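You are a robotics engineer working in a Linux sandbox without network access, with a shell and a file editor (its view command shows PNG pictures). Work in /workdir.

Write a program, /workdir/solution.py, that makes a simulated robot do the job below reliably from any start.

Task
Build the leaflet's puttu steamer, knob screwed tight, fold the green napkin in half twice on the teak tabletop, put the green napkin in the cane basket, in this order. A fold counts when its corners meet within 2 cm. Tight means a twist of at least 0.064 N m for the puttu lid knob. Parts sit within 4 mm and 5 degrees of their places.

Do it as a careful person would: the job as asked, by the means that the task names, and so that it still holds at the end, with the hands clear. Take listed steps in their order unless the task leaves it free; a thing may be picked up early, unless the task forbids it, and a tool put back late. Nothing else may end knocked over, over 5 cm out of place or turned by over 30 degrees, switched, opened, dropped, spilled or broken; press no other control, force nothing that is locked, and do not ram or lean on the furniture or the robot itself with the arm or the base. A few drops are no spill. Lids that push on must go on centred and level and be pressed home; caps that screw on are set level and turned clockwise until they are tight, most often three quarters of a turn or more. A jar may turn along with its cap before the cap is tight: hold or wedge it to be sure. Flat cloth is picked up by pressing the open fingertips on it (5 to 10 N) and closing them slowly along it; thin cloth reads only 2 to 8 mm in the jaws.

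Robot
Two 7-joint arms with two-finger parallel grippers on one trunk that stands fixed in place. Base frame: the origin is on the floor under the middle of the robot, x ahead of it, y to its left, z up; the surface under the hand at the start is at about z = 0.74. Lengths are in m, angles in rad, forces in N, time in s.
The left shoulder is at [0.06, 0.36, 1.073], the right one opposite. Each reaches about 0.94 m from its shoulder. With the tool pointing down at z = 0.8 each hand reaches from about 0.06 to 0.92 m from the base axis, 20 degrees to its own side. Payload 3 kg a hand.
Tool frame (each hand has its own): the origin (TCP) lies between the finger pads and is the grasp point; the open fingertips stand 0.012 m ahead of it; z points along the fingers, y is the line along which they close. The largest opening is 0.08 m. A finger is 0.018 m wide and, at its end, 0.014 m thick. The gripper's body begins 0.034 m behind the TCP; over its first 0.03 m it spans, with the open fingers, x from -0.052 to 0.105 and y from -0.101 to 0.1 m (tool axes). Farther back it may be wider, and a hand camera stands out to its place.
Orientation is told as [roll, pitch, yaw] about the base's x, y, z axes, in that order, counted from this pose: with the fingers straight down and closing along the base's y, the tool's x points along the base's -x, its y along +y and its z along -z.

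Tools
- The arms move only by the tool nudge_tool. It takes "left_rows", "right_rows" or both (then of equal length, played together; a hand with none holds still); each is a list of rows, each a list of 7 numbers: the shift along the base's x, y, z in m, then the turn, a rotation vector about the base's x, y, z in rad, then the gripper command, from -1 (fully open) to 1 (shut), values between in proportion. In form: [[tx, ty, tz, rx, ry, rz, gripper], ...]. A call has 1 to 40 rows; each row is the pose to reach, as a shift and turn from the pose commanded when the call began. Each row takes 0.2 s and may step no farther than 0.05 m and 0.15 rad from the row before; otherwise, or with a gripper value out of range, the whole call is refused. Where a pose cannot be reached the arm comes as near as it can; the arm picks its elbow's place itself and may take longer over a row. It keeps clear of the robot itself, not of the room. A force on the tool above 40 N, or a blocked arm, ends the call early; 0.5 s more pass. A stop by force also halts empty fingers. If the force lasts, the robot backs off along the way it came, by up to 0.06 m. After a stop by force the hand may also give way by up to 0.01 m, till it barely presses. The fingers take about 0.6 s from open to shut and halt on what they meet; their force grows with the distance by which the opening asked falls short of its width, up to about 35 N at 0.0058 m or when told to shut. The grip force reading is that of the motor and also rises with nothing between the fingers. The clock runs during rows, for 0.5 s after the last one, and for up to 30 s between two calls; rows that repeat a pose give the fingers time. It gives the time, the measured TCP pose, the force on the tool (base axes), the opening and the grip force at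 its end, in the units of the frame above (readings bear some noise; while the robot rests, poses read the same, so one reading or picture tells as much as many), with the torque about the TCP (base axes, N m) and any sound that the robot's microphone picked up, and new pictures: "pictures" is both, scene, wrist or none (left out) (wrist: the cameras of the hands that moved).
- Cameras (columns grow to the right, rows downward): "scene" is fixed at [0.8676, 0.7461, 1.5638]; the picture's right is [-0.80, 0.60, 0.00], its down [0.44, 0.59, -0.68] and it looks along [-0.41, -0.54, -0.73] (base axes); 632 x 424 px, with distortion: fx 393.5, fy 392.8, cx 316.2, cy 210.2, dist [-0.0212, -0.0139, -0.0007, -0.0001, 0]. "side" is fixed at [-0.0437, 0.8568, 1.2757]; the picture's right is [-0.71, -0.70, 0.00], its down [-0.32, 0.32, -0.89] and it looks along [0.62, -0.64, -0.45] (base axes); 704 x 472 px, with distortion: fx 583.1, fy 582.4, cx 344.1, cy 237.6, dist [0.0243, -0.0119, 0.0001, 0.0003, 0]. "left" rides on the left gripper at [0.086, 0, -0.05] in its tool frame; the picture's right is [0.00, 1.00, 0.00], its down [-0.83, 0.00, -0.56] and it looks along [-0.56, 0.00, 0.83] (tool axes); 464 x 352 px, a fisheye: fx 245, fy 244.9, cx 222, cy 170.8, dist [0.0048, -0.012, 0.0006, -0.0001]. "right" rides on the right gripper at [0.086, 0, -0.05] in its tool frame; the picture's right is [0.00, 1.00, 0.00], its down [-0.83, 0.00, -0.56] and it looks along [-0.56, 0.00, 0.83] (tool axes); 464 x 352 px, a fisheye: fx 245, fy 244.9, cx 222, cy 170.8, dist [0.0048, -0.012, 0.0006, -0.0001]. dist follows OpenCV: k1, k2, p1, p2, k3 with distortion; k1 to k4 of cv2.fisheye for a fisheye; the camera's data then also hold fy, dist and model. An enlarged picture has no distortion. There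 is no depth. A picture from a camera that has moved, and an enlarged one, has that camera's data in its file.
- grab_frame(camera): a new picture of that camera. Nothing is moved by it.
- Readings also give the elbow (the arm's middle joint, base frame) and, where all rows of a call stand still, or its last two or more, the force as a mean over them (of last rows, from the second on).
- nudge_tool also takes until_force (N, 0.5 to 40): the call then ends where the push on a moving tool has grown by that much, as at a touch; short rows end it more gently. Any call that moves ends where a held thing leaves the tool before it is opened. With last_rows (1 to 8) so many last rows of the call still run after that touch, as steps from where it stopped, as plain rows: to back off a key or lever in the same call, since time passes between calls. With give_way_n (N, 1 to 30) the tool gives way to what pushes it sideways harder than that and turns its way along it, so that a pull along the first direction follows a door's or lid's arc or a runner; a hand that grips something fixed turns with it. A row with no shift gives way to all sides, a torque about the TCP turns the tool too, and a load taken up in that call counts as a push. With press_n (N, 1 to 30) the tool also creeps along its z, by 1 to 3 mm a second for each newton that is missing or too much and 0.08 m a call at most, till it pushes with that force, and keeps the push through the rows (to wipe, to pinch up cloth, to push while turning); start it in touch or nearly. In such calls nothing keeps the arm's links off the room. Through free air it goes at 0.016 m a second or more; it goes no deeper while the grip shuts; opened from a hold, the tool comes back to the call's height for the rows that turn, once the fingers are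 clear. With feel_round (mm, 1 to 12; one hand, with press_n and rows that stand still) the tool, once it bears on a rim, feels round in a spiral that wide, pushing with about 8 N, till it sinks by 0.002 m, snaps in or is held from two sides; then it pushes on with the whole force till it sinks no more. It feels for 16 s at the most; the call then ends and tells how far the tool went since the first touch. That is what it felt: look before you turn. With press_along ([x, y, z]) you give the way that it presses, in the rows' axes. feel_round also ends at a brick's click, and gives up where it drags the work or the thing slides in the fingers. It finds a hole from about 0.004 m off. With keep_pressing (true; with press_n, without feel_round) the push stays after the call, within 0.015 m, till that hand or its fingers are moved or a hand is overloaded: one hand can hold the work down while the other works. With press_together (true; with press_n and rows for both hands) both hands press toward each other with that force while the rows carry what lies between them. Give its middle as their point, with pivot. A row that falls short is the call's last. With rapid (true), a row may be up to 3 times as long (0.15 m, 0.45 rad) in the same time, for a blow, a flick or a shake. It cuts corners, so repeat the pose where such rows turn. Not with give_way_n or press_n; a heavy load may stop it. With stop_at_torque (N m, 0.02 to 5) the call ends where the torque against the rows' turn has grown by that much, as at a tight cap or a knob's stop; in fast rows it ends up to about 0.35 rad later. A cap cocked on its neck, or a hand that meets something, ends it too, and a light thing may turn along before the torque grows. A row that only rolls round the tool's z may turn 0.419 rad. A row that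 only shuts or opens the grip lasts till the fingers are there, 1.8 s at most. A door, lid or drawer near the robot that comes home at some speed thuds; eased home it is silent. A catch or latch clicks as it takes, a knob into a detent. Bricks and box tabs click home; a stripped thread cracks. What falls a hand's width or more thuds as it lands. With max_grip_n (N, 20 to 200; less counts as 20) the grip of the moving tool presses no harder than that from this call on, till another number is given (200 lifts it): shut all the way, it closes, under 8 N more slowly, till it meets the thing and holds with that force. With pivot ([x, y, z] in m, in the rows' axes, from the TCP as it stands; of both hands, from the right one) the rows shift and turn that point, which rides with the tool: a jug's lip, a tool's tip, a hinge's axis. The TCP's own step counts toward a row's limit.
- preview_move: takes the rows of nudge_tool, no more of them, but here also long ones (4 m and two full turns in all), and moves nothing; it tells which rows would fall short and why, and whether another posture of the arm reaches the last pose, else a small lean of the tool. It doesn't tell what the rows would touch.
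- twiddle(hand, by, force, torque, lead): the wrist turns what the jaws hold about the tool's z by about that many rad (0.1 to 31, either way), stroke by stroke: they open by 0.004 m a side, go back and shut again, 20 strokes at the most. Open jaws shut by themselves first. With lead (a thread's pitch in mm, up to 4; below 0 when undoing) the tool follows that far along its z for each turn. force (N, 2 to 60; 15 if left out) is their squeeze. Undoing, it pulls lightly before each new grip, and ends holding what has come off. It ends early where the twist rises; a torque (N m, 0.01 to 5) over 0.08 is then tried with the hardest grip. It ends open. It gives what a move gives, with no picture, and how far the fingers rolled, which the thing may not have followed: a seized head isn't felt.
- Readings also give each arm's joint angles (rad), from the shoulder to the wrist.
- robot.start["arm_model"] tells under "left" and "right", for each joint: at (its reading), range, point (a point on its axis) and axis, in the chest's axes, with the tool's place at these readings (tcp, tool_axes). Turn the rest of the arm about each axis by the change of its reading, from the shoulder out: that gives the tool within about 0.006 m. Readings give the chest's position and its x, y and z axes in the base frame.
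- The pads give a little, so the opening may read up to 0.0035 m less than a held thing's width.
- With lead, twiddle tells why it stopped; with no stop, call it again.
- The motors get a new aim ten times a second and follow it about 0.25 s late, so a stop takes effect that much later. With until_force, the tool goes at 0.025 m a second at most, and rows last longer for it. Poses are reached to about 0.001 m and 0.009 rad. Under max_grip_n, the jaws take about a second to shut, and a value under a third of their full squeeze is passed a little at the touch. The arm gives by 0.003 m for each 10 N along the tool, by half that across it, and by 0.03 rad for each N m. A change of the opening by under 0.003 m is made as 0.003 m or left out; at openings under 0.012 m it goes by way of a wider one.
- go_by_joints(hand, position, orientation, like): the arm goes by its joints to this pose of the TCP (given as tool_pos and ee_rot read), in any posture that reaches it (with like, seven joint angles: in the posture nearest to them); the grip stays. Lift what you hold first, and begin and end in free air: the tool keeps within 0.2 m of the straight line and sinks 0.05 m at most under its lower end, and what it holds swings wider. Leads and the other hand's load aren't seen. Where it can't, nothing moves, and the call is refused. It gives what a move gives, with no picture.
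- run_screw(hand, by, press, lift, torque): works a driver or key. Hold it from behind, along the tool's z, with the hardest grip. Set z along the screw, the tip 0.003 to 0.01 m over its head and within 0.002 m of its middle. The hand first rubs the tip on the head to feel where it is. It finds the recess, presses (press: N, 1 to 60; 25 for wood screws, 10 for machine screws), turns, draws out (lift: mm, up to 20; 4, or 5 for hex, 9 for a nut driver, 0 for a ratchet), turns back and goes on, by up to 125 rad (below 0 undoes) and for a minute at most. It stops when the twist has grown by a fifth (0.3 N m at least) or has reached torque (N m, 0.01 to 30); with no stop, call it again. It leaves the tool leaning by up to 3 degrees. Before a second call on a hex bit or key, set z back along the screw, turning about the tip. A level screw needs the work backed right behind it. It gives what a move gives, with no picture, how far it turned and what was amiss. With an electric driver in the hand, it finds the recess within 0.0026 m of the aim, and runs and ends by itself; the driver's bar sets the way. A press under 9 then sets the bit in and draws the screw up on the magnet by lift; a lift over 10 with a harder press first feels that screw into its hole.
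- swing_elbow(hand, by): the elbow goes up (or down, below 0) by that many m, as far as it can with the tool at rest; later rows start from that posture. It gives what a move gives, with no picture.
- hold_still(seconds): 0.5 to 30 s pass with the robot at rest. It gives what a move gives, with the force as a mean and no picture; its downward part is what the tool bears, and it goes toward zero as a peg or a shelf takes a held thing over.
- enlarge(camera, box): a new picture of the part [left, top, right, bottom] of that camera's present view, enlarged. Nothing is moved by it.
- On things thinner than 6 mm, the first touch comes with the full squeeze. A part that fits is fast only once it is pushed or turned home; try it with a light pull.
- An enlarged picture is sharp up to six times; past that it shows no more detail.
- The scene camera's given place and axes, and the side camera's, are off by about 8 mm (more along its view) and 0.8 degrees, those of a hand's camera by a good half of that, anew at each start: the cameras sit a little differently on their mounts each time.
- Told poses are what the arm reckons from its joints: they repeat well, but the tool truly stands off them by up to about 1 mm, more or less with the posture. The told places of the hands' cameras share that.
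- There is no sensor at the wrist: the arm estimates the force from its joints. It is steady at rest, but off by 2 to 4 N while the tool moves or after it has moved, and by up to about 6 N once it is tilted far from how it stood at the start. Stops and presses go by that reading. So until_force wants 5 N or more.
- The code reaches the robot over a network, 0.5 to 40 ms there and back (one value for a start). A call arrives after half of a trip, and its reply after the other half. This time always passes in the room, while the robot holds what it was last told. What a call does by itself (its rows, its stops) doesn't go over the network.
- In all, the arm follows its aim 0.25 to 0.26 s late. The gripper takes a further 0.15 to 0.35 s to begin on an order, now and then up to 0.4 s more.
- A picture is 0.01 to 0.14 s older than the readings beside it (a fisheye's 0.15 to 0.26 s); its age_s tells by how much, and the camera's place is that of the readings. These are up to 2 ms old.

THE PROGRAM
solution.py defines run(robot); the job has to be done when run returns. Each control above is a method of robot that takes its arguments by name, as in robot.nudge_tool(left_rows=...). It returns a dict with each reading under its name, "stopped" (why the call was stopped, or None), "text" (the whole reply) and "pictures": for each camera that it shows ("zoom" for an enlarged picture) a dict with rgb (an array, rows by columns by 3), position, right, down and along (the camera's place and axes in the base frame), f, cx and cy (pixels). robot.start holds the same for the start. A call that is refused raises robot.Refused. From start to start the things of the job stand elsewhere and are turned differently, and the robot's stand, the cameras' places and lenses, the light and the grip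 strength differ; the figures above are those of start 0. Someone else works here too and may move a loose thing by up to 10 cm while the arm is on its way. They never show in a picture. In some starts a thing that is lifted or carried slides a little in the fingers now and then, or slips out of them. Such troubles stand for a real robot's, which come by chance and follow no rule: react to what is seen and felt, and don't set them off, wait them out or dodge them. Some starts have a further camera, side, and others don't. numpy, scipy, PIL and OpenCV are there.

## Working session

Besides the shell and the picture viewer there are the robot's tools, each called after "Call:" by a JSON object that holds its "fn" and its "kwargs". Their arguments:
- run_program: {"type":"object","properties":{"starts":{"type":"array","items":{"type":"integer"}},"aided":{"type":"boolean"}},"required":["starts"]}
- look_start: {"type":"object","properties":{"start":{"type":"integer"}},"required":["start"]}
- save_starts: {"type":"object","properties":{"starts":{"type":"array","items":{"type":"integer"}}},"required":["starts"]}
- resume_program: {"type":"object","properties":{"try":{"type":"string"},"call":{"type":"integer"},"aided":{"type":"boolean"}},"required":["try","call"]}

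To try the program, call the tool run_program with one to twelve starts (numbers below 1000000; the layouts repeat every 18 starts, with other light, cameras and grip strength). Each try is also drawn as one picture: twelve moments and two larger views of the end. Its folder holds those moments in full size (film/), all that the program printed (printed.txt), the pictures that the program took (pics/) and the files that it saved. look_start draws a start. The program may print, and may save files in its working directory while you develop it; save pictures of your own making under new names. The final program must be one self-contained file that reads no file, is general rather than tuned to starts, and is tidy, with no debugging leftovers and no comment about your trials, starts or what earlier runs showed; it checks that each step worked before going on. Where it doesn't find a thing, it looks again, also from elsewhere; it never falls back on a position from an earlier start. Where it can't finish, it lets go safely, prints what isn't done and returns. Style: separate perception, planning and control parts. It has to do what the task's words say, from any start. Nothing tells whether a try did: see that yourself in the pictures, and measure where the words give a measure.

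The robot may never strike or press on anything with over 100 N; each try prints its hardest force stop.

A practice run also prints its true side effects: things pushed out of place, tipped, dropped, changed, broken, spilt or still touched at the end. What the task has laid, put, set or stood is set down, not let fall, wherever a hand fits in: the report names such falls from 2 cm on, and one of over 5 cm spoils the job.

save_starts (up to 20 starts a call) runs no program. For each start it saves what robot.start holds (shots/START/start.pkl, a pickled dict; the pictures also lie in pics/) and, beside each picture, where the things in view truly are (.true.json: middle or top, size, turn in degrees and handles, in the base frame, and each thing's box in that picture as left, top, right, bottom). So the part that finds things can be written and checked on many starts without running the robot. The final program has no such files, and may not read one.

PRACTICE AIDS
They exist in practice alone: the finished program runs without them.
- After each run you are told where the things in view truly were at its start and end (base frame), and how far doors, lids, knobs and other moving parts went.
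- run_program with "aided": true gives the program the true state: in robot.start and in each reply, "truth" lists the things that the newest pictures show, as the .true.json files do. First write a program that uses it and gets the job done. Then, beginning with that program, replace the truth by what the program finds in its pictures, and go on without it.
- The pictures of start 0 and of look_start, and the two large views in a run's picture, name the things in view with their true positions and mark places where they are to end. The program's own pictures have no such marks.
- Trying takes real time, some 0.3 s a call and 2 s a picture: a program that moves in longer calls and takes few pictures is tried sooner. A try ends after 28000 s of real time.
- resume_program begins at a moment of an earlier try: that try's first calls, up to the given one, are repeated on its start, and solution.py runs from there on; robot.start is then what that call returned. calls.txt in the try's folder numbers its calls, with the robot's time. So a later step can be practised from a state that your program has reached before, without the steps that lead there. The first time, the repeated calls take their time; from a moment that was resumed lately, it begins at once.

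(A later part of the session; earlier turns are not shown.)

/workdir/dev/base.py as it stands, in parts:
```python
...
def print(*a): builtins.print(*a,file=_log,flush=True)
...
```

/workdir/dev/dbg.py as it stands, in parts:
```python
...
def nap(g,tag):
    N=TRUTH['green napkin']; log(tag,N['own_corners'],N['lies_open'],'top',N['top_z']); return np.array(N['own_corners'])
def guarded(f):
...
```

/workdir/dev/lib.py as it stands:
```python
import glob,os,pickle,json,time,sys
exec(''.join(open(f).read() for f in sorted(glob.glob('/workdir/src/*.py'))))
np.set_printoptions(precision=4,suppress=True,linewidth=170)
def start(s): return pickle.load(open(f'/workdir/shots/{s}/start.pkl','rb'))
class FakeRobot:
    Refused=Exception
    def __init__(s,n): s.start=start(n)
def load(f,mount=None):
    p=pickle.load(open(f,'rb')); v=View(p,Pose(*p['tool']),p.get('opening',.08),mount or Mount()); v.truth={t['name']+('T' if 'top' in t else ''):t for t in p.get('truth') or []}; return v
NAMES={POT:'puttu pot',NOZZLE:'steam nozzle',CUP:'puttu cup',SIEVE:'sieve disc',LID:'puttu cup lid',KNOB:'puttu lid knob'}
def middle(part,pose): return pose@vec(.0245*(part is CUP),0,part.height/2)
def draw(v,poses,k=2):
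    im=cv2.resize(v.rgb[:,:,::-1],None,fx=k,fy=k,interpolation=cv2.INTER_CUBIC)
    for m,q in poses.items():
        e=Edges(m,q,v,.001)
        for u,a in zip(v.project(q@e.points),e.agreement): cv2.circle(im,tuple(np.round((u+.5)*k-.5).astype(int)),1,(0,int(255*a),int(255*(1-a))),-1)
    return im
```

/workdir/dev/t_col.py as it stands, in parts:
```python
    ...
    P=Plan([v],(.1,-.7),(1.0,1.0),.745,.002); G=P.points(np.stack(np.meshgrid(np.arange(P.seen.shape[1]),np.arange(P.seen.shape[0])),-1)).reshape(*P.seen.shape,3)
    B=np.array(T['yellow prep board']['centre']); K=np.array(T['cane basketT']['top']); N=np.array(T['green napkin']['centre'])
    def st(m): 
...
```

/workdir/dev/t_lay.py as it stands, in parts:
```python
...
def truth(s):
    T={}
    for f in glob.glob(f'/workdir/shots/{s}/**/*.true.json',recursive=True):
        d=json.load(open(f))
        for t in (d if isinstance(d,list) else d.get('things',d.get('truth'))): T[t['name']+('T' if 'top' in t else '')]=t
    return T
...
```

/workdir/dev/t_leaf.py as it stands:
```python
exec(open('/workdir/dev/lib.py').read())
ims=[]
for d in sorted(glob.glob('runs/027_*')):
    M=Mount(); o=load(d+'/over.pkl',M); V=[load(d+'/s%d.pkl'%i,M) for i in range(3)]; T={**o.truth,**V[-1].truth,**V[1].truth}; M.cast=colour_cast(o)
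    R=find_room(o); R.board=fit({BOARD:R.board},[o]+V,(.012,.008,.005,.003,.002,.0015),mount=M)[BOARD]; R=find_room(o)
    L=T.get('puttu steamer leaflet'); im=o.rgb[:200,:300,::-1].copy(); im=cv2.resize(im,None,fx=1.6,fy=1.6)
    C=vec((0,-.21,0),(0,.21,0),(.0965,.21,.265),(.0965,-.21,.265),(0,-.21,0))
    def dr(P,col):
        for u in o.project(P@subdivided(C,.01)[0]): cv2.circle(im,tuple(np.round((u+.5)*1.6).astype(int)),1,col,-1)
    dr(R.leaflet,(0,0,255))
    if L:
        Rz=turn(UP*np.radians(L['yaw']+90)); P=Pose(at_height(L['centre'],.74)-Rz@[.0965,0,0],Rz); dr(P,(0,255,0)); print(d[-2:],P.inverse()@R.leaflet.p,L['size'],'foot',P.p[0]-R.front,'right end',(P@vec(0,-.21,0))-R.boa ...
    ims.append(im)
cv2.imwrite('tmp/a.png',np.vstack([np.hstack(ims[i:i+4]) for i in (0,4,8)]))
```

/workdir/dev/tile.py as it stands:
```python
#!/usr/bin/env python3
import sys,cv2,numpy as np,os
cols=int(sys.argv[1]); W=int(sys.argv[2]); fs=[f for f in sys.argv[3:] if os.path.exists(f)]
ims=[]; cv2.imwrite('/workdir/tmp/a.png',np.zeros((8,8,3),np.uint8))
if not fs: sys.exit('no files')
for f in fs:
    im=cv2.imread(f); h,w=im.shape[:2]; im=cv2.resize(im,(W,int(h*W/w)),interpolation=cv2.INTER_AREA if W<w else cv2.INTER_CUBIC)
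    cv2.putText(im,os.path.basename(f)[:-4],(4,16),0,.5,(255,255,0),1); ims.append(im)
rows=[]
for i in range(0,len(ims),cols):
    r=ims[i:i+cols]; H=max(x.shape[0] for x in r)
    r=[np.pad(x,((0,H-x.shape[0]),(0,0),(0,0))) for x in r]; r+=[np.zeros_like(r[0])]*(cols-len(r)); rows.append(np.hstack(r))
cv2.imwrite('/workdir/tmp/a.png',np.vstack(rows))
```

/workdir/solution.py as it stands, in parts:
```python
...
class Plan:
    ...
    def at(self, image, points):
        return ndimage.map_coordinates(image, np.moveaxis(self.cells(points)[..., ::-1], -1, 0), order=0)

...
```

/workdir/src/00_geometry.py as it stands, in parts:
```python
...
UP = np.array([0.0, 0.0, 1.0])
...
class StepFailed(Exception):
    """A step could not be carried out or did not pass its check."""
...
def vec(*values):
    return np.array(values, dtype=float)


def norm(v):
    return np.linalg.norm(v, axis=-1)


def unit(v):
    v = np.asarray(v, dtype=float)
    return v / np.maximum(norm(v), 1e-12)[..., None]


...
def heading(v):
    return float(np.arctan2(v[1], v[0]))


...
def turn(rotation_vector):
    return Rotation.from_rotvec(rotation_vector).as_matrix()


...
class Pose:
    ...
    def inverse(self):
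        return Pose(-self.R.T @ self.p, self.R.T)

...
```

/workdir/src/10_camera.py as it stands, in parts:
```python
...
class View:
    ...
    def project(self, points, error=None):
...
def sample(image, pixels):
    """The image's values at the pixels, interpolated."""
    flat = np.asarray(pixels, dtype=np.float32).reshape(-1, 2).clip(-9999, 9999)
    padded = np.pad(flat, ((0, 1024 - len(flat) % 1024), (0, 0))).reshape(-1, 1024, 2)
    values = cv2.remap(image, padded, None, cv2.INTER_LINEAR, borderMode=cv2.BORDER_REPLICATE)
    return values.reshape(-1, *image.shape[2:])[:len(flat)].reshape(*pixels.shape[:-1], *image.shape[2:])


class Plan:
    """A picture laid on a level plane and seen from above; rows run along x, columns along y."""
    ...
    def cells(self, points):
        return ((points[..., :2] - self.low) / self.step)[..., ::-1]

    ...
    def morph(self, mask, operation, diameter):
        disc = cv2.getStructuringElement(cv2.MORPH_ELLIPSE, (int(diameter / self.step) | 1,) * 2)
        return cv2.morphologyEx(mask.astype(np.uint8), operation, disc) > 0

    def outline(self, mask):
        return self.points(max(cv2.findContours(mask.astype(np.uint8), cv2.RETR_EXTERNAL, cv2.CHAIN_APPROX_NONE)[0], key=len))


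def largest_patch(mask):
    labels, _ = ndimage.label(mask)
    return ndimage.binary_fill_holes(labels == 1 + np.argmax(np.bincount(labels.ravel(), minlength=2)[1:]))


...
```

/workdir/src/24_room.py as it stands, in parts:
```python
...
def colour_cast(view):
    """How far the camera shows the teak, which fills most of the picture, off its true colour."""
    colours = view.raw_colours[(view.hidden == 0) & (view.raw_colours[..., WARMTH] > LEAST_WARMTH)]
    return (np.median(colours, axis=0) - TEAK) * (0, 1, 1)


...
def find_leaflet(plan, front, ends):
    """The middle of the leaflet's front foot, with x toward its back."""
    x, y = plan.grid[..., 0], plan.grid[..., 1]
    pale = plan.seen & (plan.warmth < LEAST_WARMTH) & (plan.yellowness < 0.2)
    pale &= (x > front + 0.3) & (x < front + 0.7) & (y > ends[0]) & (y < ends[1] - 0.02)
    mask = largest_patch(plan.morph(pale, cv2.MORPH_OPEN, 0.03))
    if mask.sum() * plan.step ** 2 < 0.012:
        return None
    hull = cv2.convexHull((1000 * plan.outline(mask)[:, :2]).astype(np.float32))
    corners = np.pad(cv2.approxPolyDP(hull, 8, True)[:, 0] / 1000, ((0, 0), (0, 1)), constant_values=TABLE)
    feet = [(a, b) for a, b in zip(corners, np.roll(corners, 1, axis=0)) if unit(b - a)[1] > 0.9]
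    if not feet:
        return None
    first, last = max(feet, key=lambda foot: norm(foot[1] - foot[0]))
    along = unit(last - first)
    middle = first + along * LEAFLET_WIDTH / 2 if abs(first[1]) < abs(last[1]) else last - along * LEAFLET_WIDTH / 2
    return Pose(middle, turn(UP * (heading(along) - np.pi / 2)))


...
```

View /workdir/tmp/a.png

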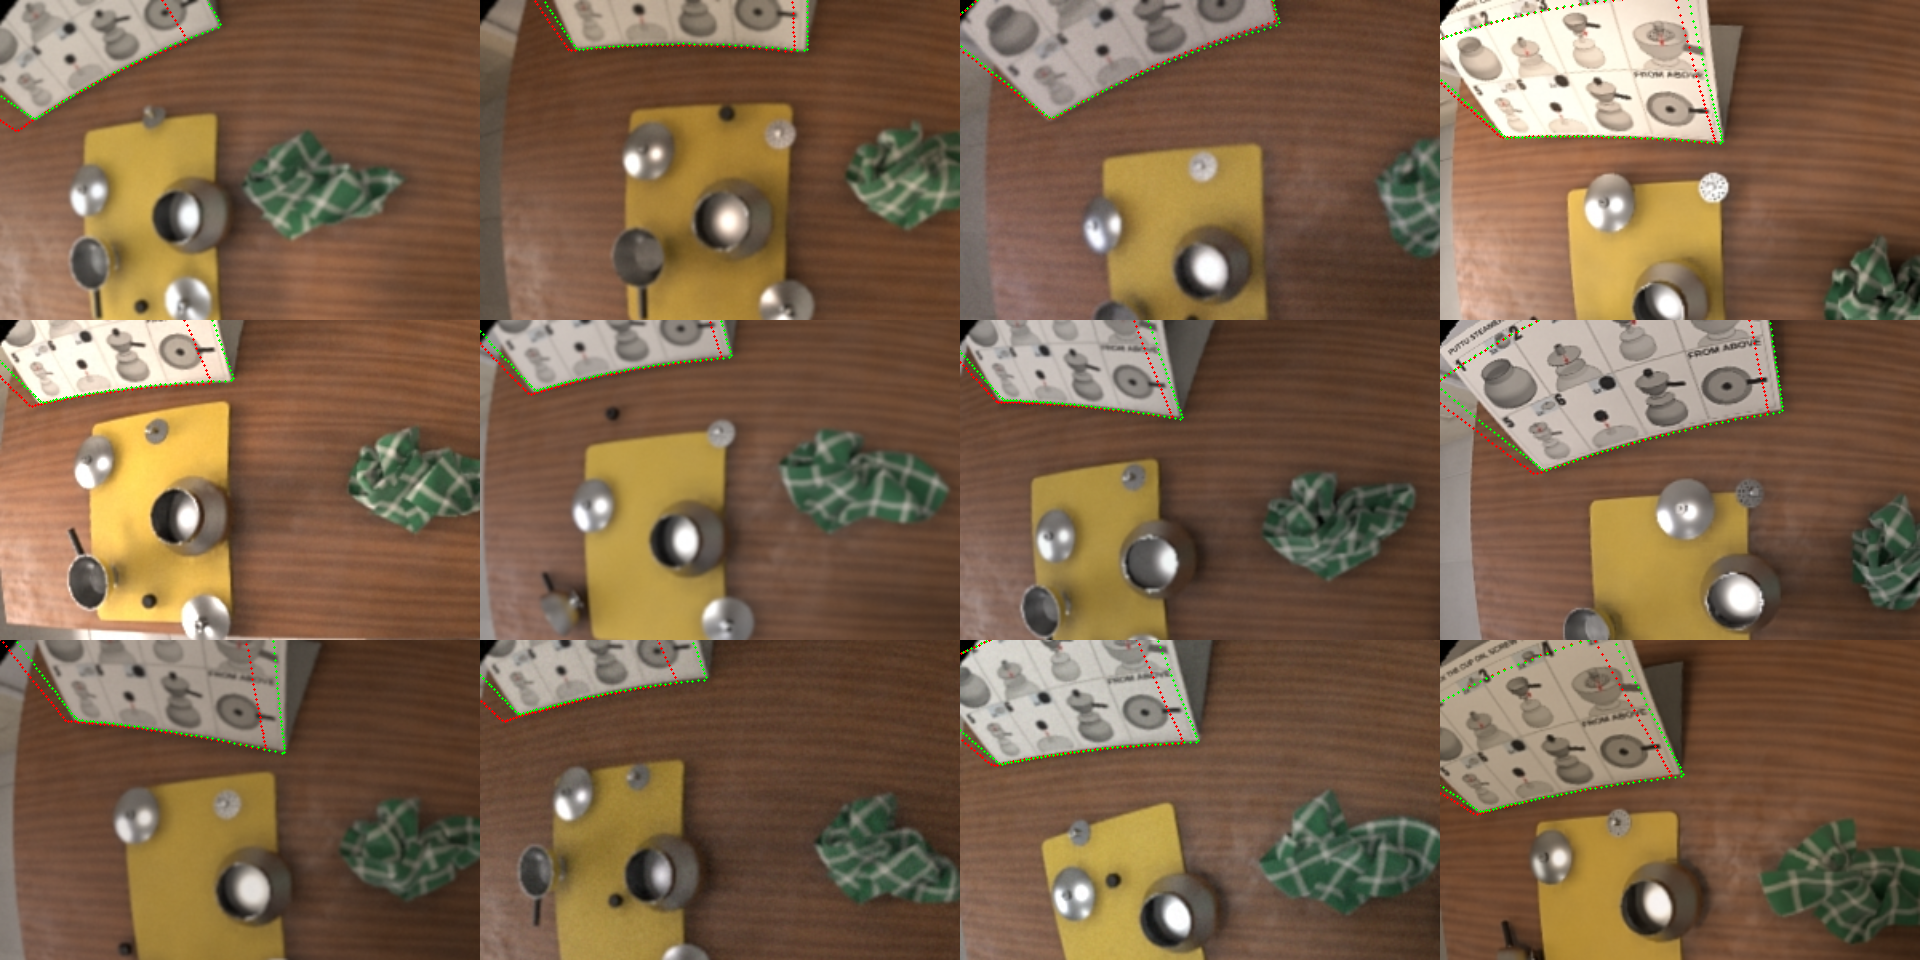

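```bash
cd /workdir; python3 - <<'E'
import re
s=open('src/24_room.py').read()
s=s.replace('''    along = unit(last - first)
    middle = first + along * LEAFLET_WIDTH / 2 if abs(first[1]) < abs(last[1]) else last - along * LEAFLET_WIDTH / 2
    return Pose(middle, turn(UP * (heading(along) - np.pi / 2)))
''','''    foot = Pose(first, turn(UP * (heading(last - first) - np.pi / 2)))
    local = foot.inverse() @ plan.grid[plan.morph(pale, cv2.MORPH_OPEN, 0.006) & plan.morph(mask, cv2.MORPH_DILATE, 0.06)]
    ends = local[local[:, 0] < 0.012, 1]
    inner_end = ends.min() + LEAFLET_WIDTH / 2 if abs(first[1]) < abs(last[1]) else ends.max() - LEAFLET_WIDTH / 2
    return Pose(foot @ vec(0, inner_end, 0), foot.R)
''')
open('src/24_room.py','w').write(s)
E
python3 dev/t_leaf.py | cut -c1-40; cat dev/t_nap.py; ls runs/0{09,17,22,25}*/*.pkl | wc -l
```

```text
19 [-0.0021  0.0001  0.    ] [0.42, 0.19
20 [-0.0023 -0.0001  0.    ] [0.42, 0.19
21 [ 0.0035 -0.0025  0.    ] [0.42, 0.19
22 [-0.0001 -0.0018  0.    ] [0.42, 0.19
23 [-0.0028  0.0029  0.    ] [0.42, 0.19
26 [-0.0028  0.0006  0.    ] [0.42, 0.19
28 [-0.0023  0.0034  0.    ] [0.42, 0.19
30 [ 0.0001 -0.0003  0.    ] [0.42, 0.19
31 [-0.002 -0.002  0.   ] [0.42, 0.193, 
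32 [-0.0026 -0.0031  0.    ] [0.42, 0.19
33 [-0.0004 -0.0021  0.    ] [0.42, 0.19
35 [0.     0.0024 0.    ] [0.42, 0.193, 
from lib import *
fs=[]
for i,f in enumerate(sys.argv[1:]):
    v=load(f)
    if v.fisheye or v.tool is None: continue
    c=v.cast(v.size/2,.741)
    try:
        t=time.time(); N=Napkin(Plan([v],c-.28,c+.28,.742)); N.tips
    except StepFailed: continue
    o='/workdir/tmp/n_%s_%s.png'%(f.split('/')[-2],f.split('/')[-1][:-4]); cv2.imwrite(o,draw_nap(N,v.truth)); fs.append(o); print(o,N.whole,round(N.area/.1296,2),round(time.time()-t,2))
os.system('python3 /workdir/dev/tile.py 4 450 '+' '.join(fs))
73
```

```bash
cd /workdir; cat > src/30_napkin.py <<'E'
# ---------------------------------------------------------------------------
# Perception: the napkin
# ---------------------------------------------------------------------------

NAPKIN_SIDE = 0.36
PLAID_STRIPE, PLAID_MARGINS = 0.011, (0.025, 0.035)
OUTLINE_STEP = 0.002


@dataclass(frozen=True, eq=False)
class Tip:
    """A point of the outline that sticks out, the two edges that leave it, and how much it looks like a corner."""
    index: int
    p: np.ndarray
    edges: np.ndarray
    likeness: float

    @property
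    def inward(self):
        return unit(self.edges.sum(axis=0))


def is_green(plan):
    return plan.morph(plan.seen & (plan.yellowness > 0.35) & (plan.warmth < 0.3), cv2.MORPH_OPEN, 0.003)


def napkin_patch(plan):
    body = largest_patch(plan.morph(is_green(plan), cv2.MORPH_CLOSE, 0.021))
    if body.sum() * plan.step ** 2 < 0.004:
        raise StepFailed("the napkin is not in sight")
    return body


def evenly_spaced(loop, spacing):
    loop = ndimage.gaussian_filter1d(loop, 1.0, axis=0, mode="wrap")
    loop = np.r_[loop, loop[:1]]
    along = np.r_[0, np.cumsum(norm(np.diff(loop, axis=0)))]
    return np.stack([np.interp(np.arange(0, along[-1], spacing), along, values) for values in loop.T], axis=1)


class Napkin:
    """The napkin as it lies; its outline runs anticlockwise."""

    def __init__(self, plan, front):
        self.plan = plan
        body = napkin_patch(plan)
        cloth = plan.seen & (plan.warmth < LEAST_WARMTH) & plan.morph(body, cv2.MORPH_DILATE, 0.025) & (body | (plan.grid[..., 0] > front + 0.004))
        self.mask = largest_patch(plan.morph(cloth, cv2.MORPH_OPEN, 0.003) | body)
        self.share = self.mask.sum() * plan.step ** 2 / NAPKIN_SIDE ** 2
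        self.whole = not (plan.morph(self.mask, cv2.MORPH_DILATE, 0.007) & ~np.pad(plan.seen[1:-1, 1:-1], 1)).any()
        self.stripes = np.clip(1.25 - 1.5 * plan.yellowness / np.percentile(plan.yellowness[body], 65), 0, 1) * self.mask
        self.outline = evenly_spaced(plan.outline(self.mask), OUTLINE_STEP)
        self.middle = plan.grid[self.mask].mean(axis=0)
        self.tangents = unit(np.roll(self.outline, -6, axis=0) - np.roll(self.outline, 6, axis=0))

    def run(self, index, steps):
        return np.take(self.outline, index + np.asarray(steps), axis=0, mode="wrap")

    @functools.cached_property
    def tips(self):
        ahead, behind = np.roll(self.outline, -12, axis=0) - self.outline, np.roll(self.outline, 12, axis=0) - self.outline
        sharpness = np.where(np.cross(ahead, behind)[:, 2] > 0, (unit(ahead) * unit(behind)).sum(axis=1), -1)
        peaks = (sharpness > -0.85) & (sharpness == ndimage.maximum_filter1d(sharpness, 17, mode="wrap"))
        return [self.tip_at(i) for i in np.flatnonzero(peaks)]

    def tip_at(self, index):
        runs = [self.run(index, way * np.arange(3, 24)) for way in (1, -1)]
        edges = np.array([unit(run[-8:].mean(axis=0) - run[:8].mean(axis=0)) for run in runs])
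        first, second = (run.mean(axis=0) for run in runs)
        meeting = first + edges[0] * np.linalg.lstsq(edges.T, second - first, rcond=None)[0][0]
        point = meeting if norm(meeting - self.outline[index]) < 0.006 else self.outline[index]
        return Tip(index, point, edges, self.corner_likeness(point, edges))

    def corner_likeness(self, point, edges):
        """How well the plaid at a tip matches that of a corner which lies flat (1 at best)."""
        u, v = np.meshgrid(*[np.arange(0.003, 0.056, 0.002)] * 2)
        patch = point + u[..., None] * edges[0] + v[..., None] * edges[1]
        stripes, inside = self.plan.at(self.stripes, patch), self.plan.at(self.mask, patch)
        best = 0.0
        for first, second in itertools.product(np.arange(0.021, 0.039, 0.002), repeat=2):
            pattern = np.maximum(np.abs(u - first) < PLAID_STRIPE / 2, np.abs(v - second) < PLAID_STRIPE / 2)
            best = max(best, np.corrcoef(pattern.ravel(), stripes.ravel() + 1e-9 * u.ravel())[0, 1])
        return best * inside.mean() * np.clip(2 - 2 * abs(edges[0] @ edges[1]) / 0.8, 0, 1)

    @functools.cached_property
    def hem_likeness(self):
        """For each point of the outline, how clearly a stripe runs along it as it does along a hem (1 at best)."""
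        depths = np.arange(0.006, 0.056, 0.002)
        across = self.plan.at(self.stripes, self.outline[:, None] + depths[:, None] * np.cross(UP, self.tangents)[:, None])
        across = ndimage.median_filter(across, size=(17, 1), mode="wrap")
        return np.max([across[:, np.abs(depths - margin) < 0.0035].mean(axis=1) - 2 * across[:, np.abs(depths - margin) > 0.009].mean(axis=1)
                       for margin in np.arange(0.021, 0.039, 0.002)], axis=0)

    def hem_length(self, tip, way):
        """How many steps the outline goes on as a hem from a corner, anticlockwise (way 1) or clockwise (-1)."""
        steps = np.arange(20, int(NAPKIN_SIDE / OUTLINE_STEP))
        likeness = np.take(self.hem_likeness, tip.index + way * steps, mode="wrap")
        bend = np.take(self.tangents, tip.index + way * steps, axis=0, mode="wrap") @ (way * tip.edges[(1 - way) // 2])
        return steps[np.argmax(np.cumsum(np.where(np.minimum.accumulate(bend) > 0.5, np.where(likeness > 0.3, 1, -1.5), -9)))]
E
cat > dev/nap_draw.py <<'E'
def draw_nap(N,view,truth=None,marks=()):
    P=N.plan; im=sample(view.rgb,view.project(P.grid))[:,:,::-1].copy(); I=lambda p:tuple(np.round(P.cells(np.array(p))).astype(int))
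    for p,h in zip(N.outline,N.hem_likeness):
        cv2.circle(im,I(p),1,(255,80,0) if h>.3 else (0,0,0),-1)
    for t in N.tips:
        if t.likeness>.3: cv2.putText(im,'%.2f'%t.likeness,I(t.p-.025*t.inward-[0,.02,0]),0,.7,(0,255,255),2)
        if t.likeness>.55:
            for w in (1,-1): cv2.circle(im,I(N.run(t.index,w*N.hem_length(t,w))),6,(255,0,255),2)
    if truth and 'green napkin' in truth:
      for i,c in enumerate(truth['green napkin']['own_corners']): cv2.circle(im,I(c),4,(0,0,255),-1); cv2.putText(im,'%d:%d'%(i,round(c[2]*1000-741)),I(np.array(c)+[.022,.004,0]),0,.6,(80,80,255),2)
    for m in marks: cv2.drawMarker(im,I(m),(255,255,0),0,22,2)
    cv2.putText(im,'%.2f'%N.share,(5,im.shape[0]-8),0,.8,(255,255,255),2)
    return im[::-1,::-1] if 0 else im
E
cat > dev/t_nap.py <<'E'
exec(open('/workdir/dev/lib.py').read()); exec(open('/workdir/dev/nap_draw.py').read())
fs=[]
for i,f in enumerate(sys.argv[1:]):
    v=load(f); v.mount.cast=colour_cast(v)
    c=np.array(v.truth['green napkin']['centre']); X0=v.truth['teak tabletopT']['top'][0]-.39
    try:
        t=time.time(); N=Napkin(Plan(v,c-.3,c+.3,.742),X0); N.tips
    except StepFailed: continue
    o='/workdir/tmp/n_%s_%s.png'%(f.split('/')[-2],f.split('/')[-1][:-4]); cv2.imwrite(o,draw_nap(N,v,v.truth)); fs.append(o); print(o,N.whole,round(N.share,2),round(time.time()-t,2))
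os.system('python3 /workdir/dev/tile.py 5 400 '+' '.join(fs))
E
python3 dev/t_nap.py runs/022_start16/a?.pkl runs/022_start4/a?.pkl runs/022_start9/a[12].pkl runs/025_start16/b?.pkl
```

```text
/workdir/tmp/n_022_start16_a0.png True 0.21 0.16
/workdir/tmp/n_022_start16_a1.png True 0.35 0.14
/workdir/tmp/n_022_start16_a2.png True 0.48 0.13
/workdir/tmp/n_022_start16_a3.png True 0.62 0.13
/workdir/tmp/n_022_start16_a4.png True 0.84 0.12
/workdir/tmp/n_022_start16_a5.png True 0.88 0.18
/workdir/tmp/n_022_start4_a0.png True 0.24 0.23
/workdir/tmp/n_022_start4_a1.png True 0.49 0.16
/workdir/tmp/n_022_start4_a2.png True 0.64 0.16
/workdir/tmp/n_022_start4_a3.png True 0.65 0.18
/workdir/tmp/n_022_start9_a1.png True 0.29 0.33
/workdir/tmp/n_022_start9_a2.png True 0.33 0.13
/workdir/tmp/n_025_start16_b1.png True 0.48 0.12
/workdir/tmp/n_025_start16_b2.png True 0.25 0.12
/workdir/tmp/n_025_start16_b3.png True 0.25 0.13
```

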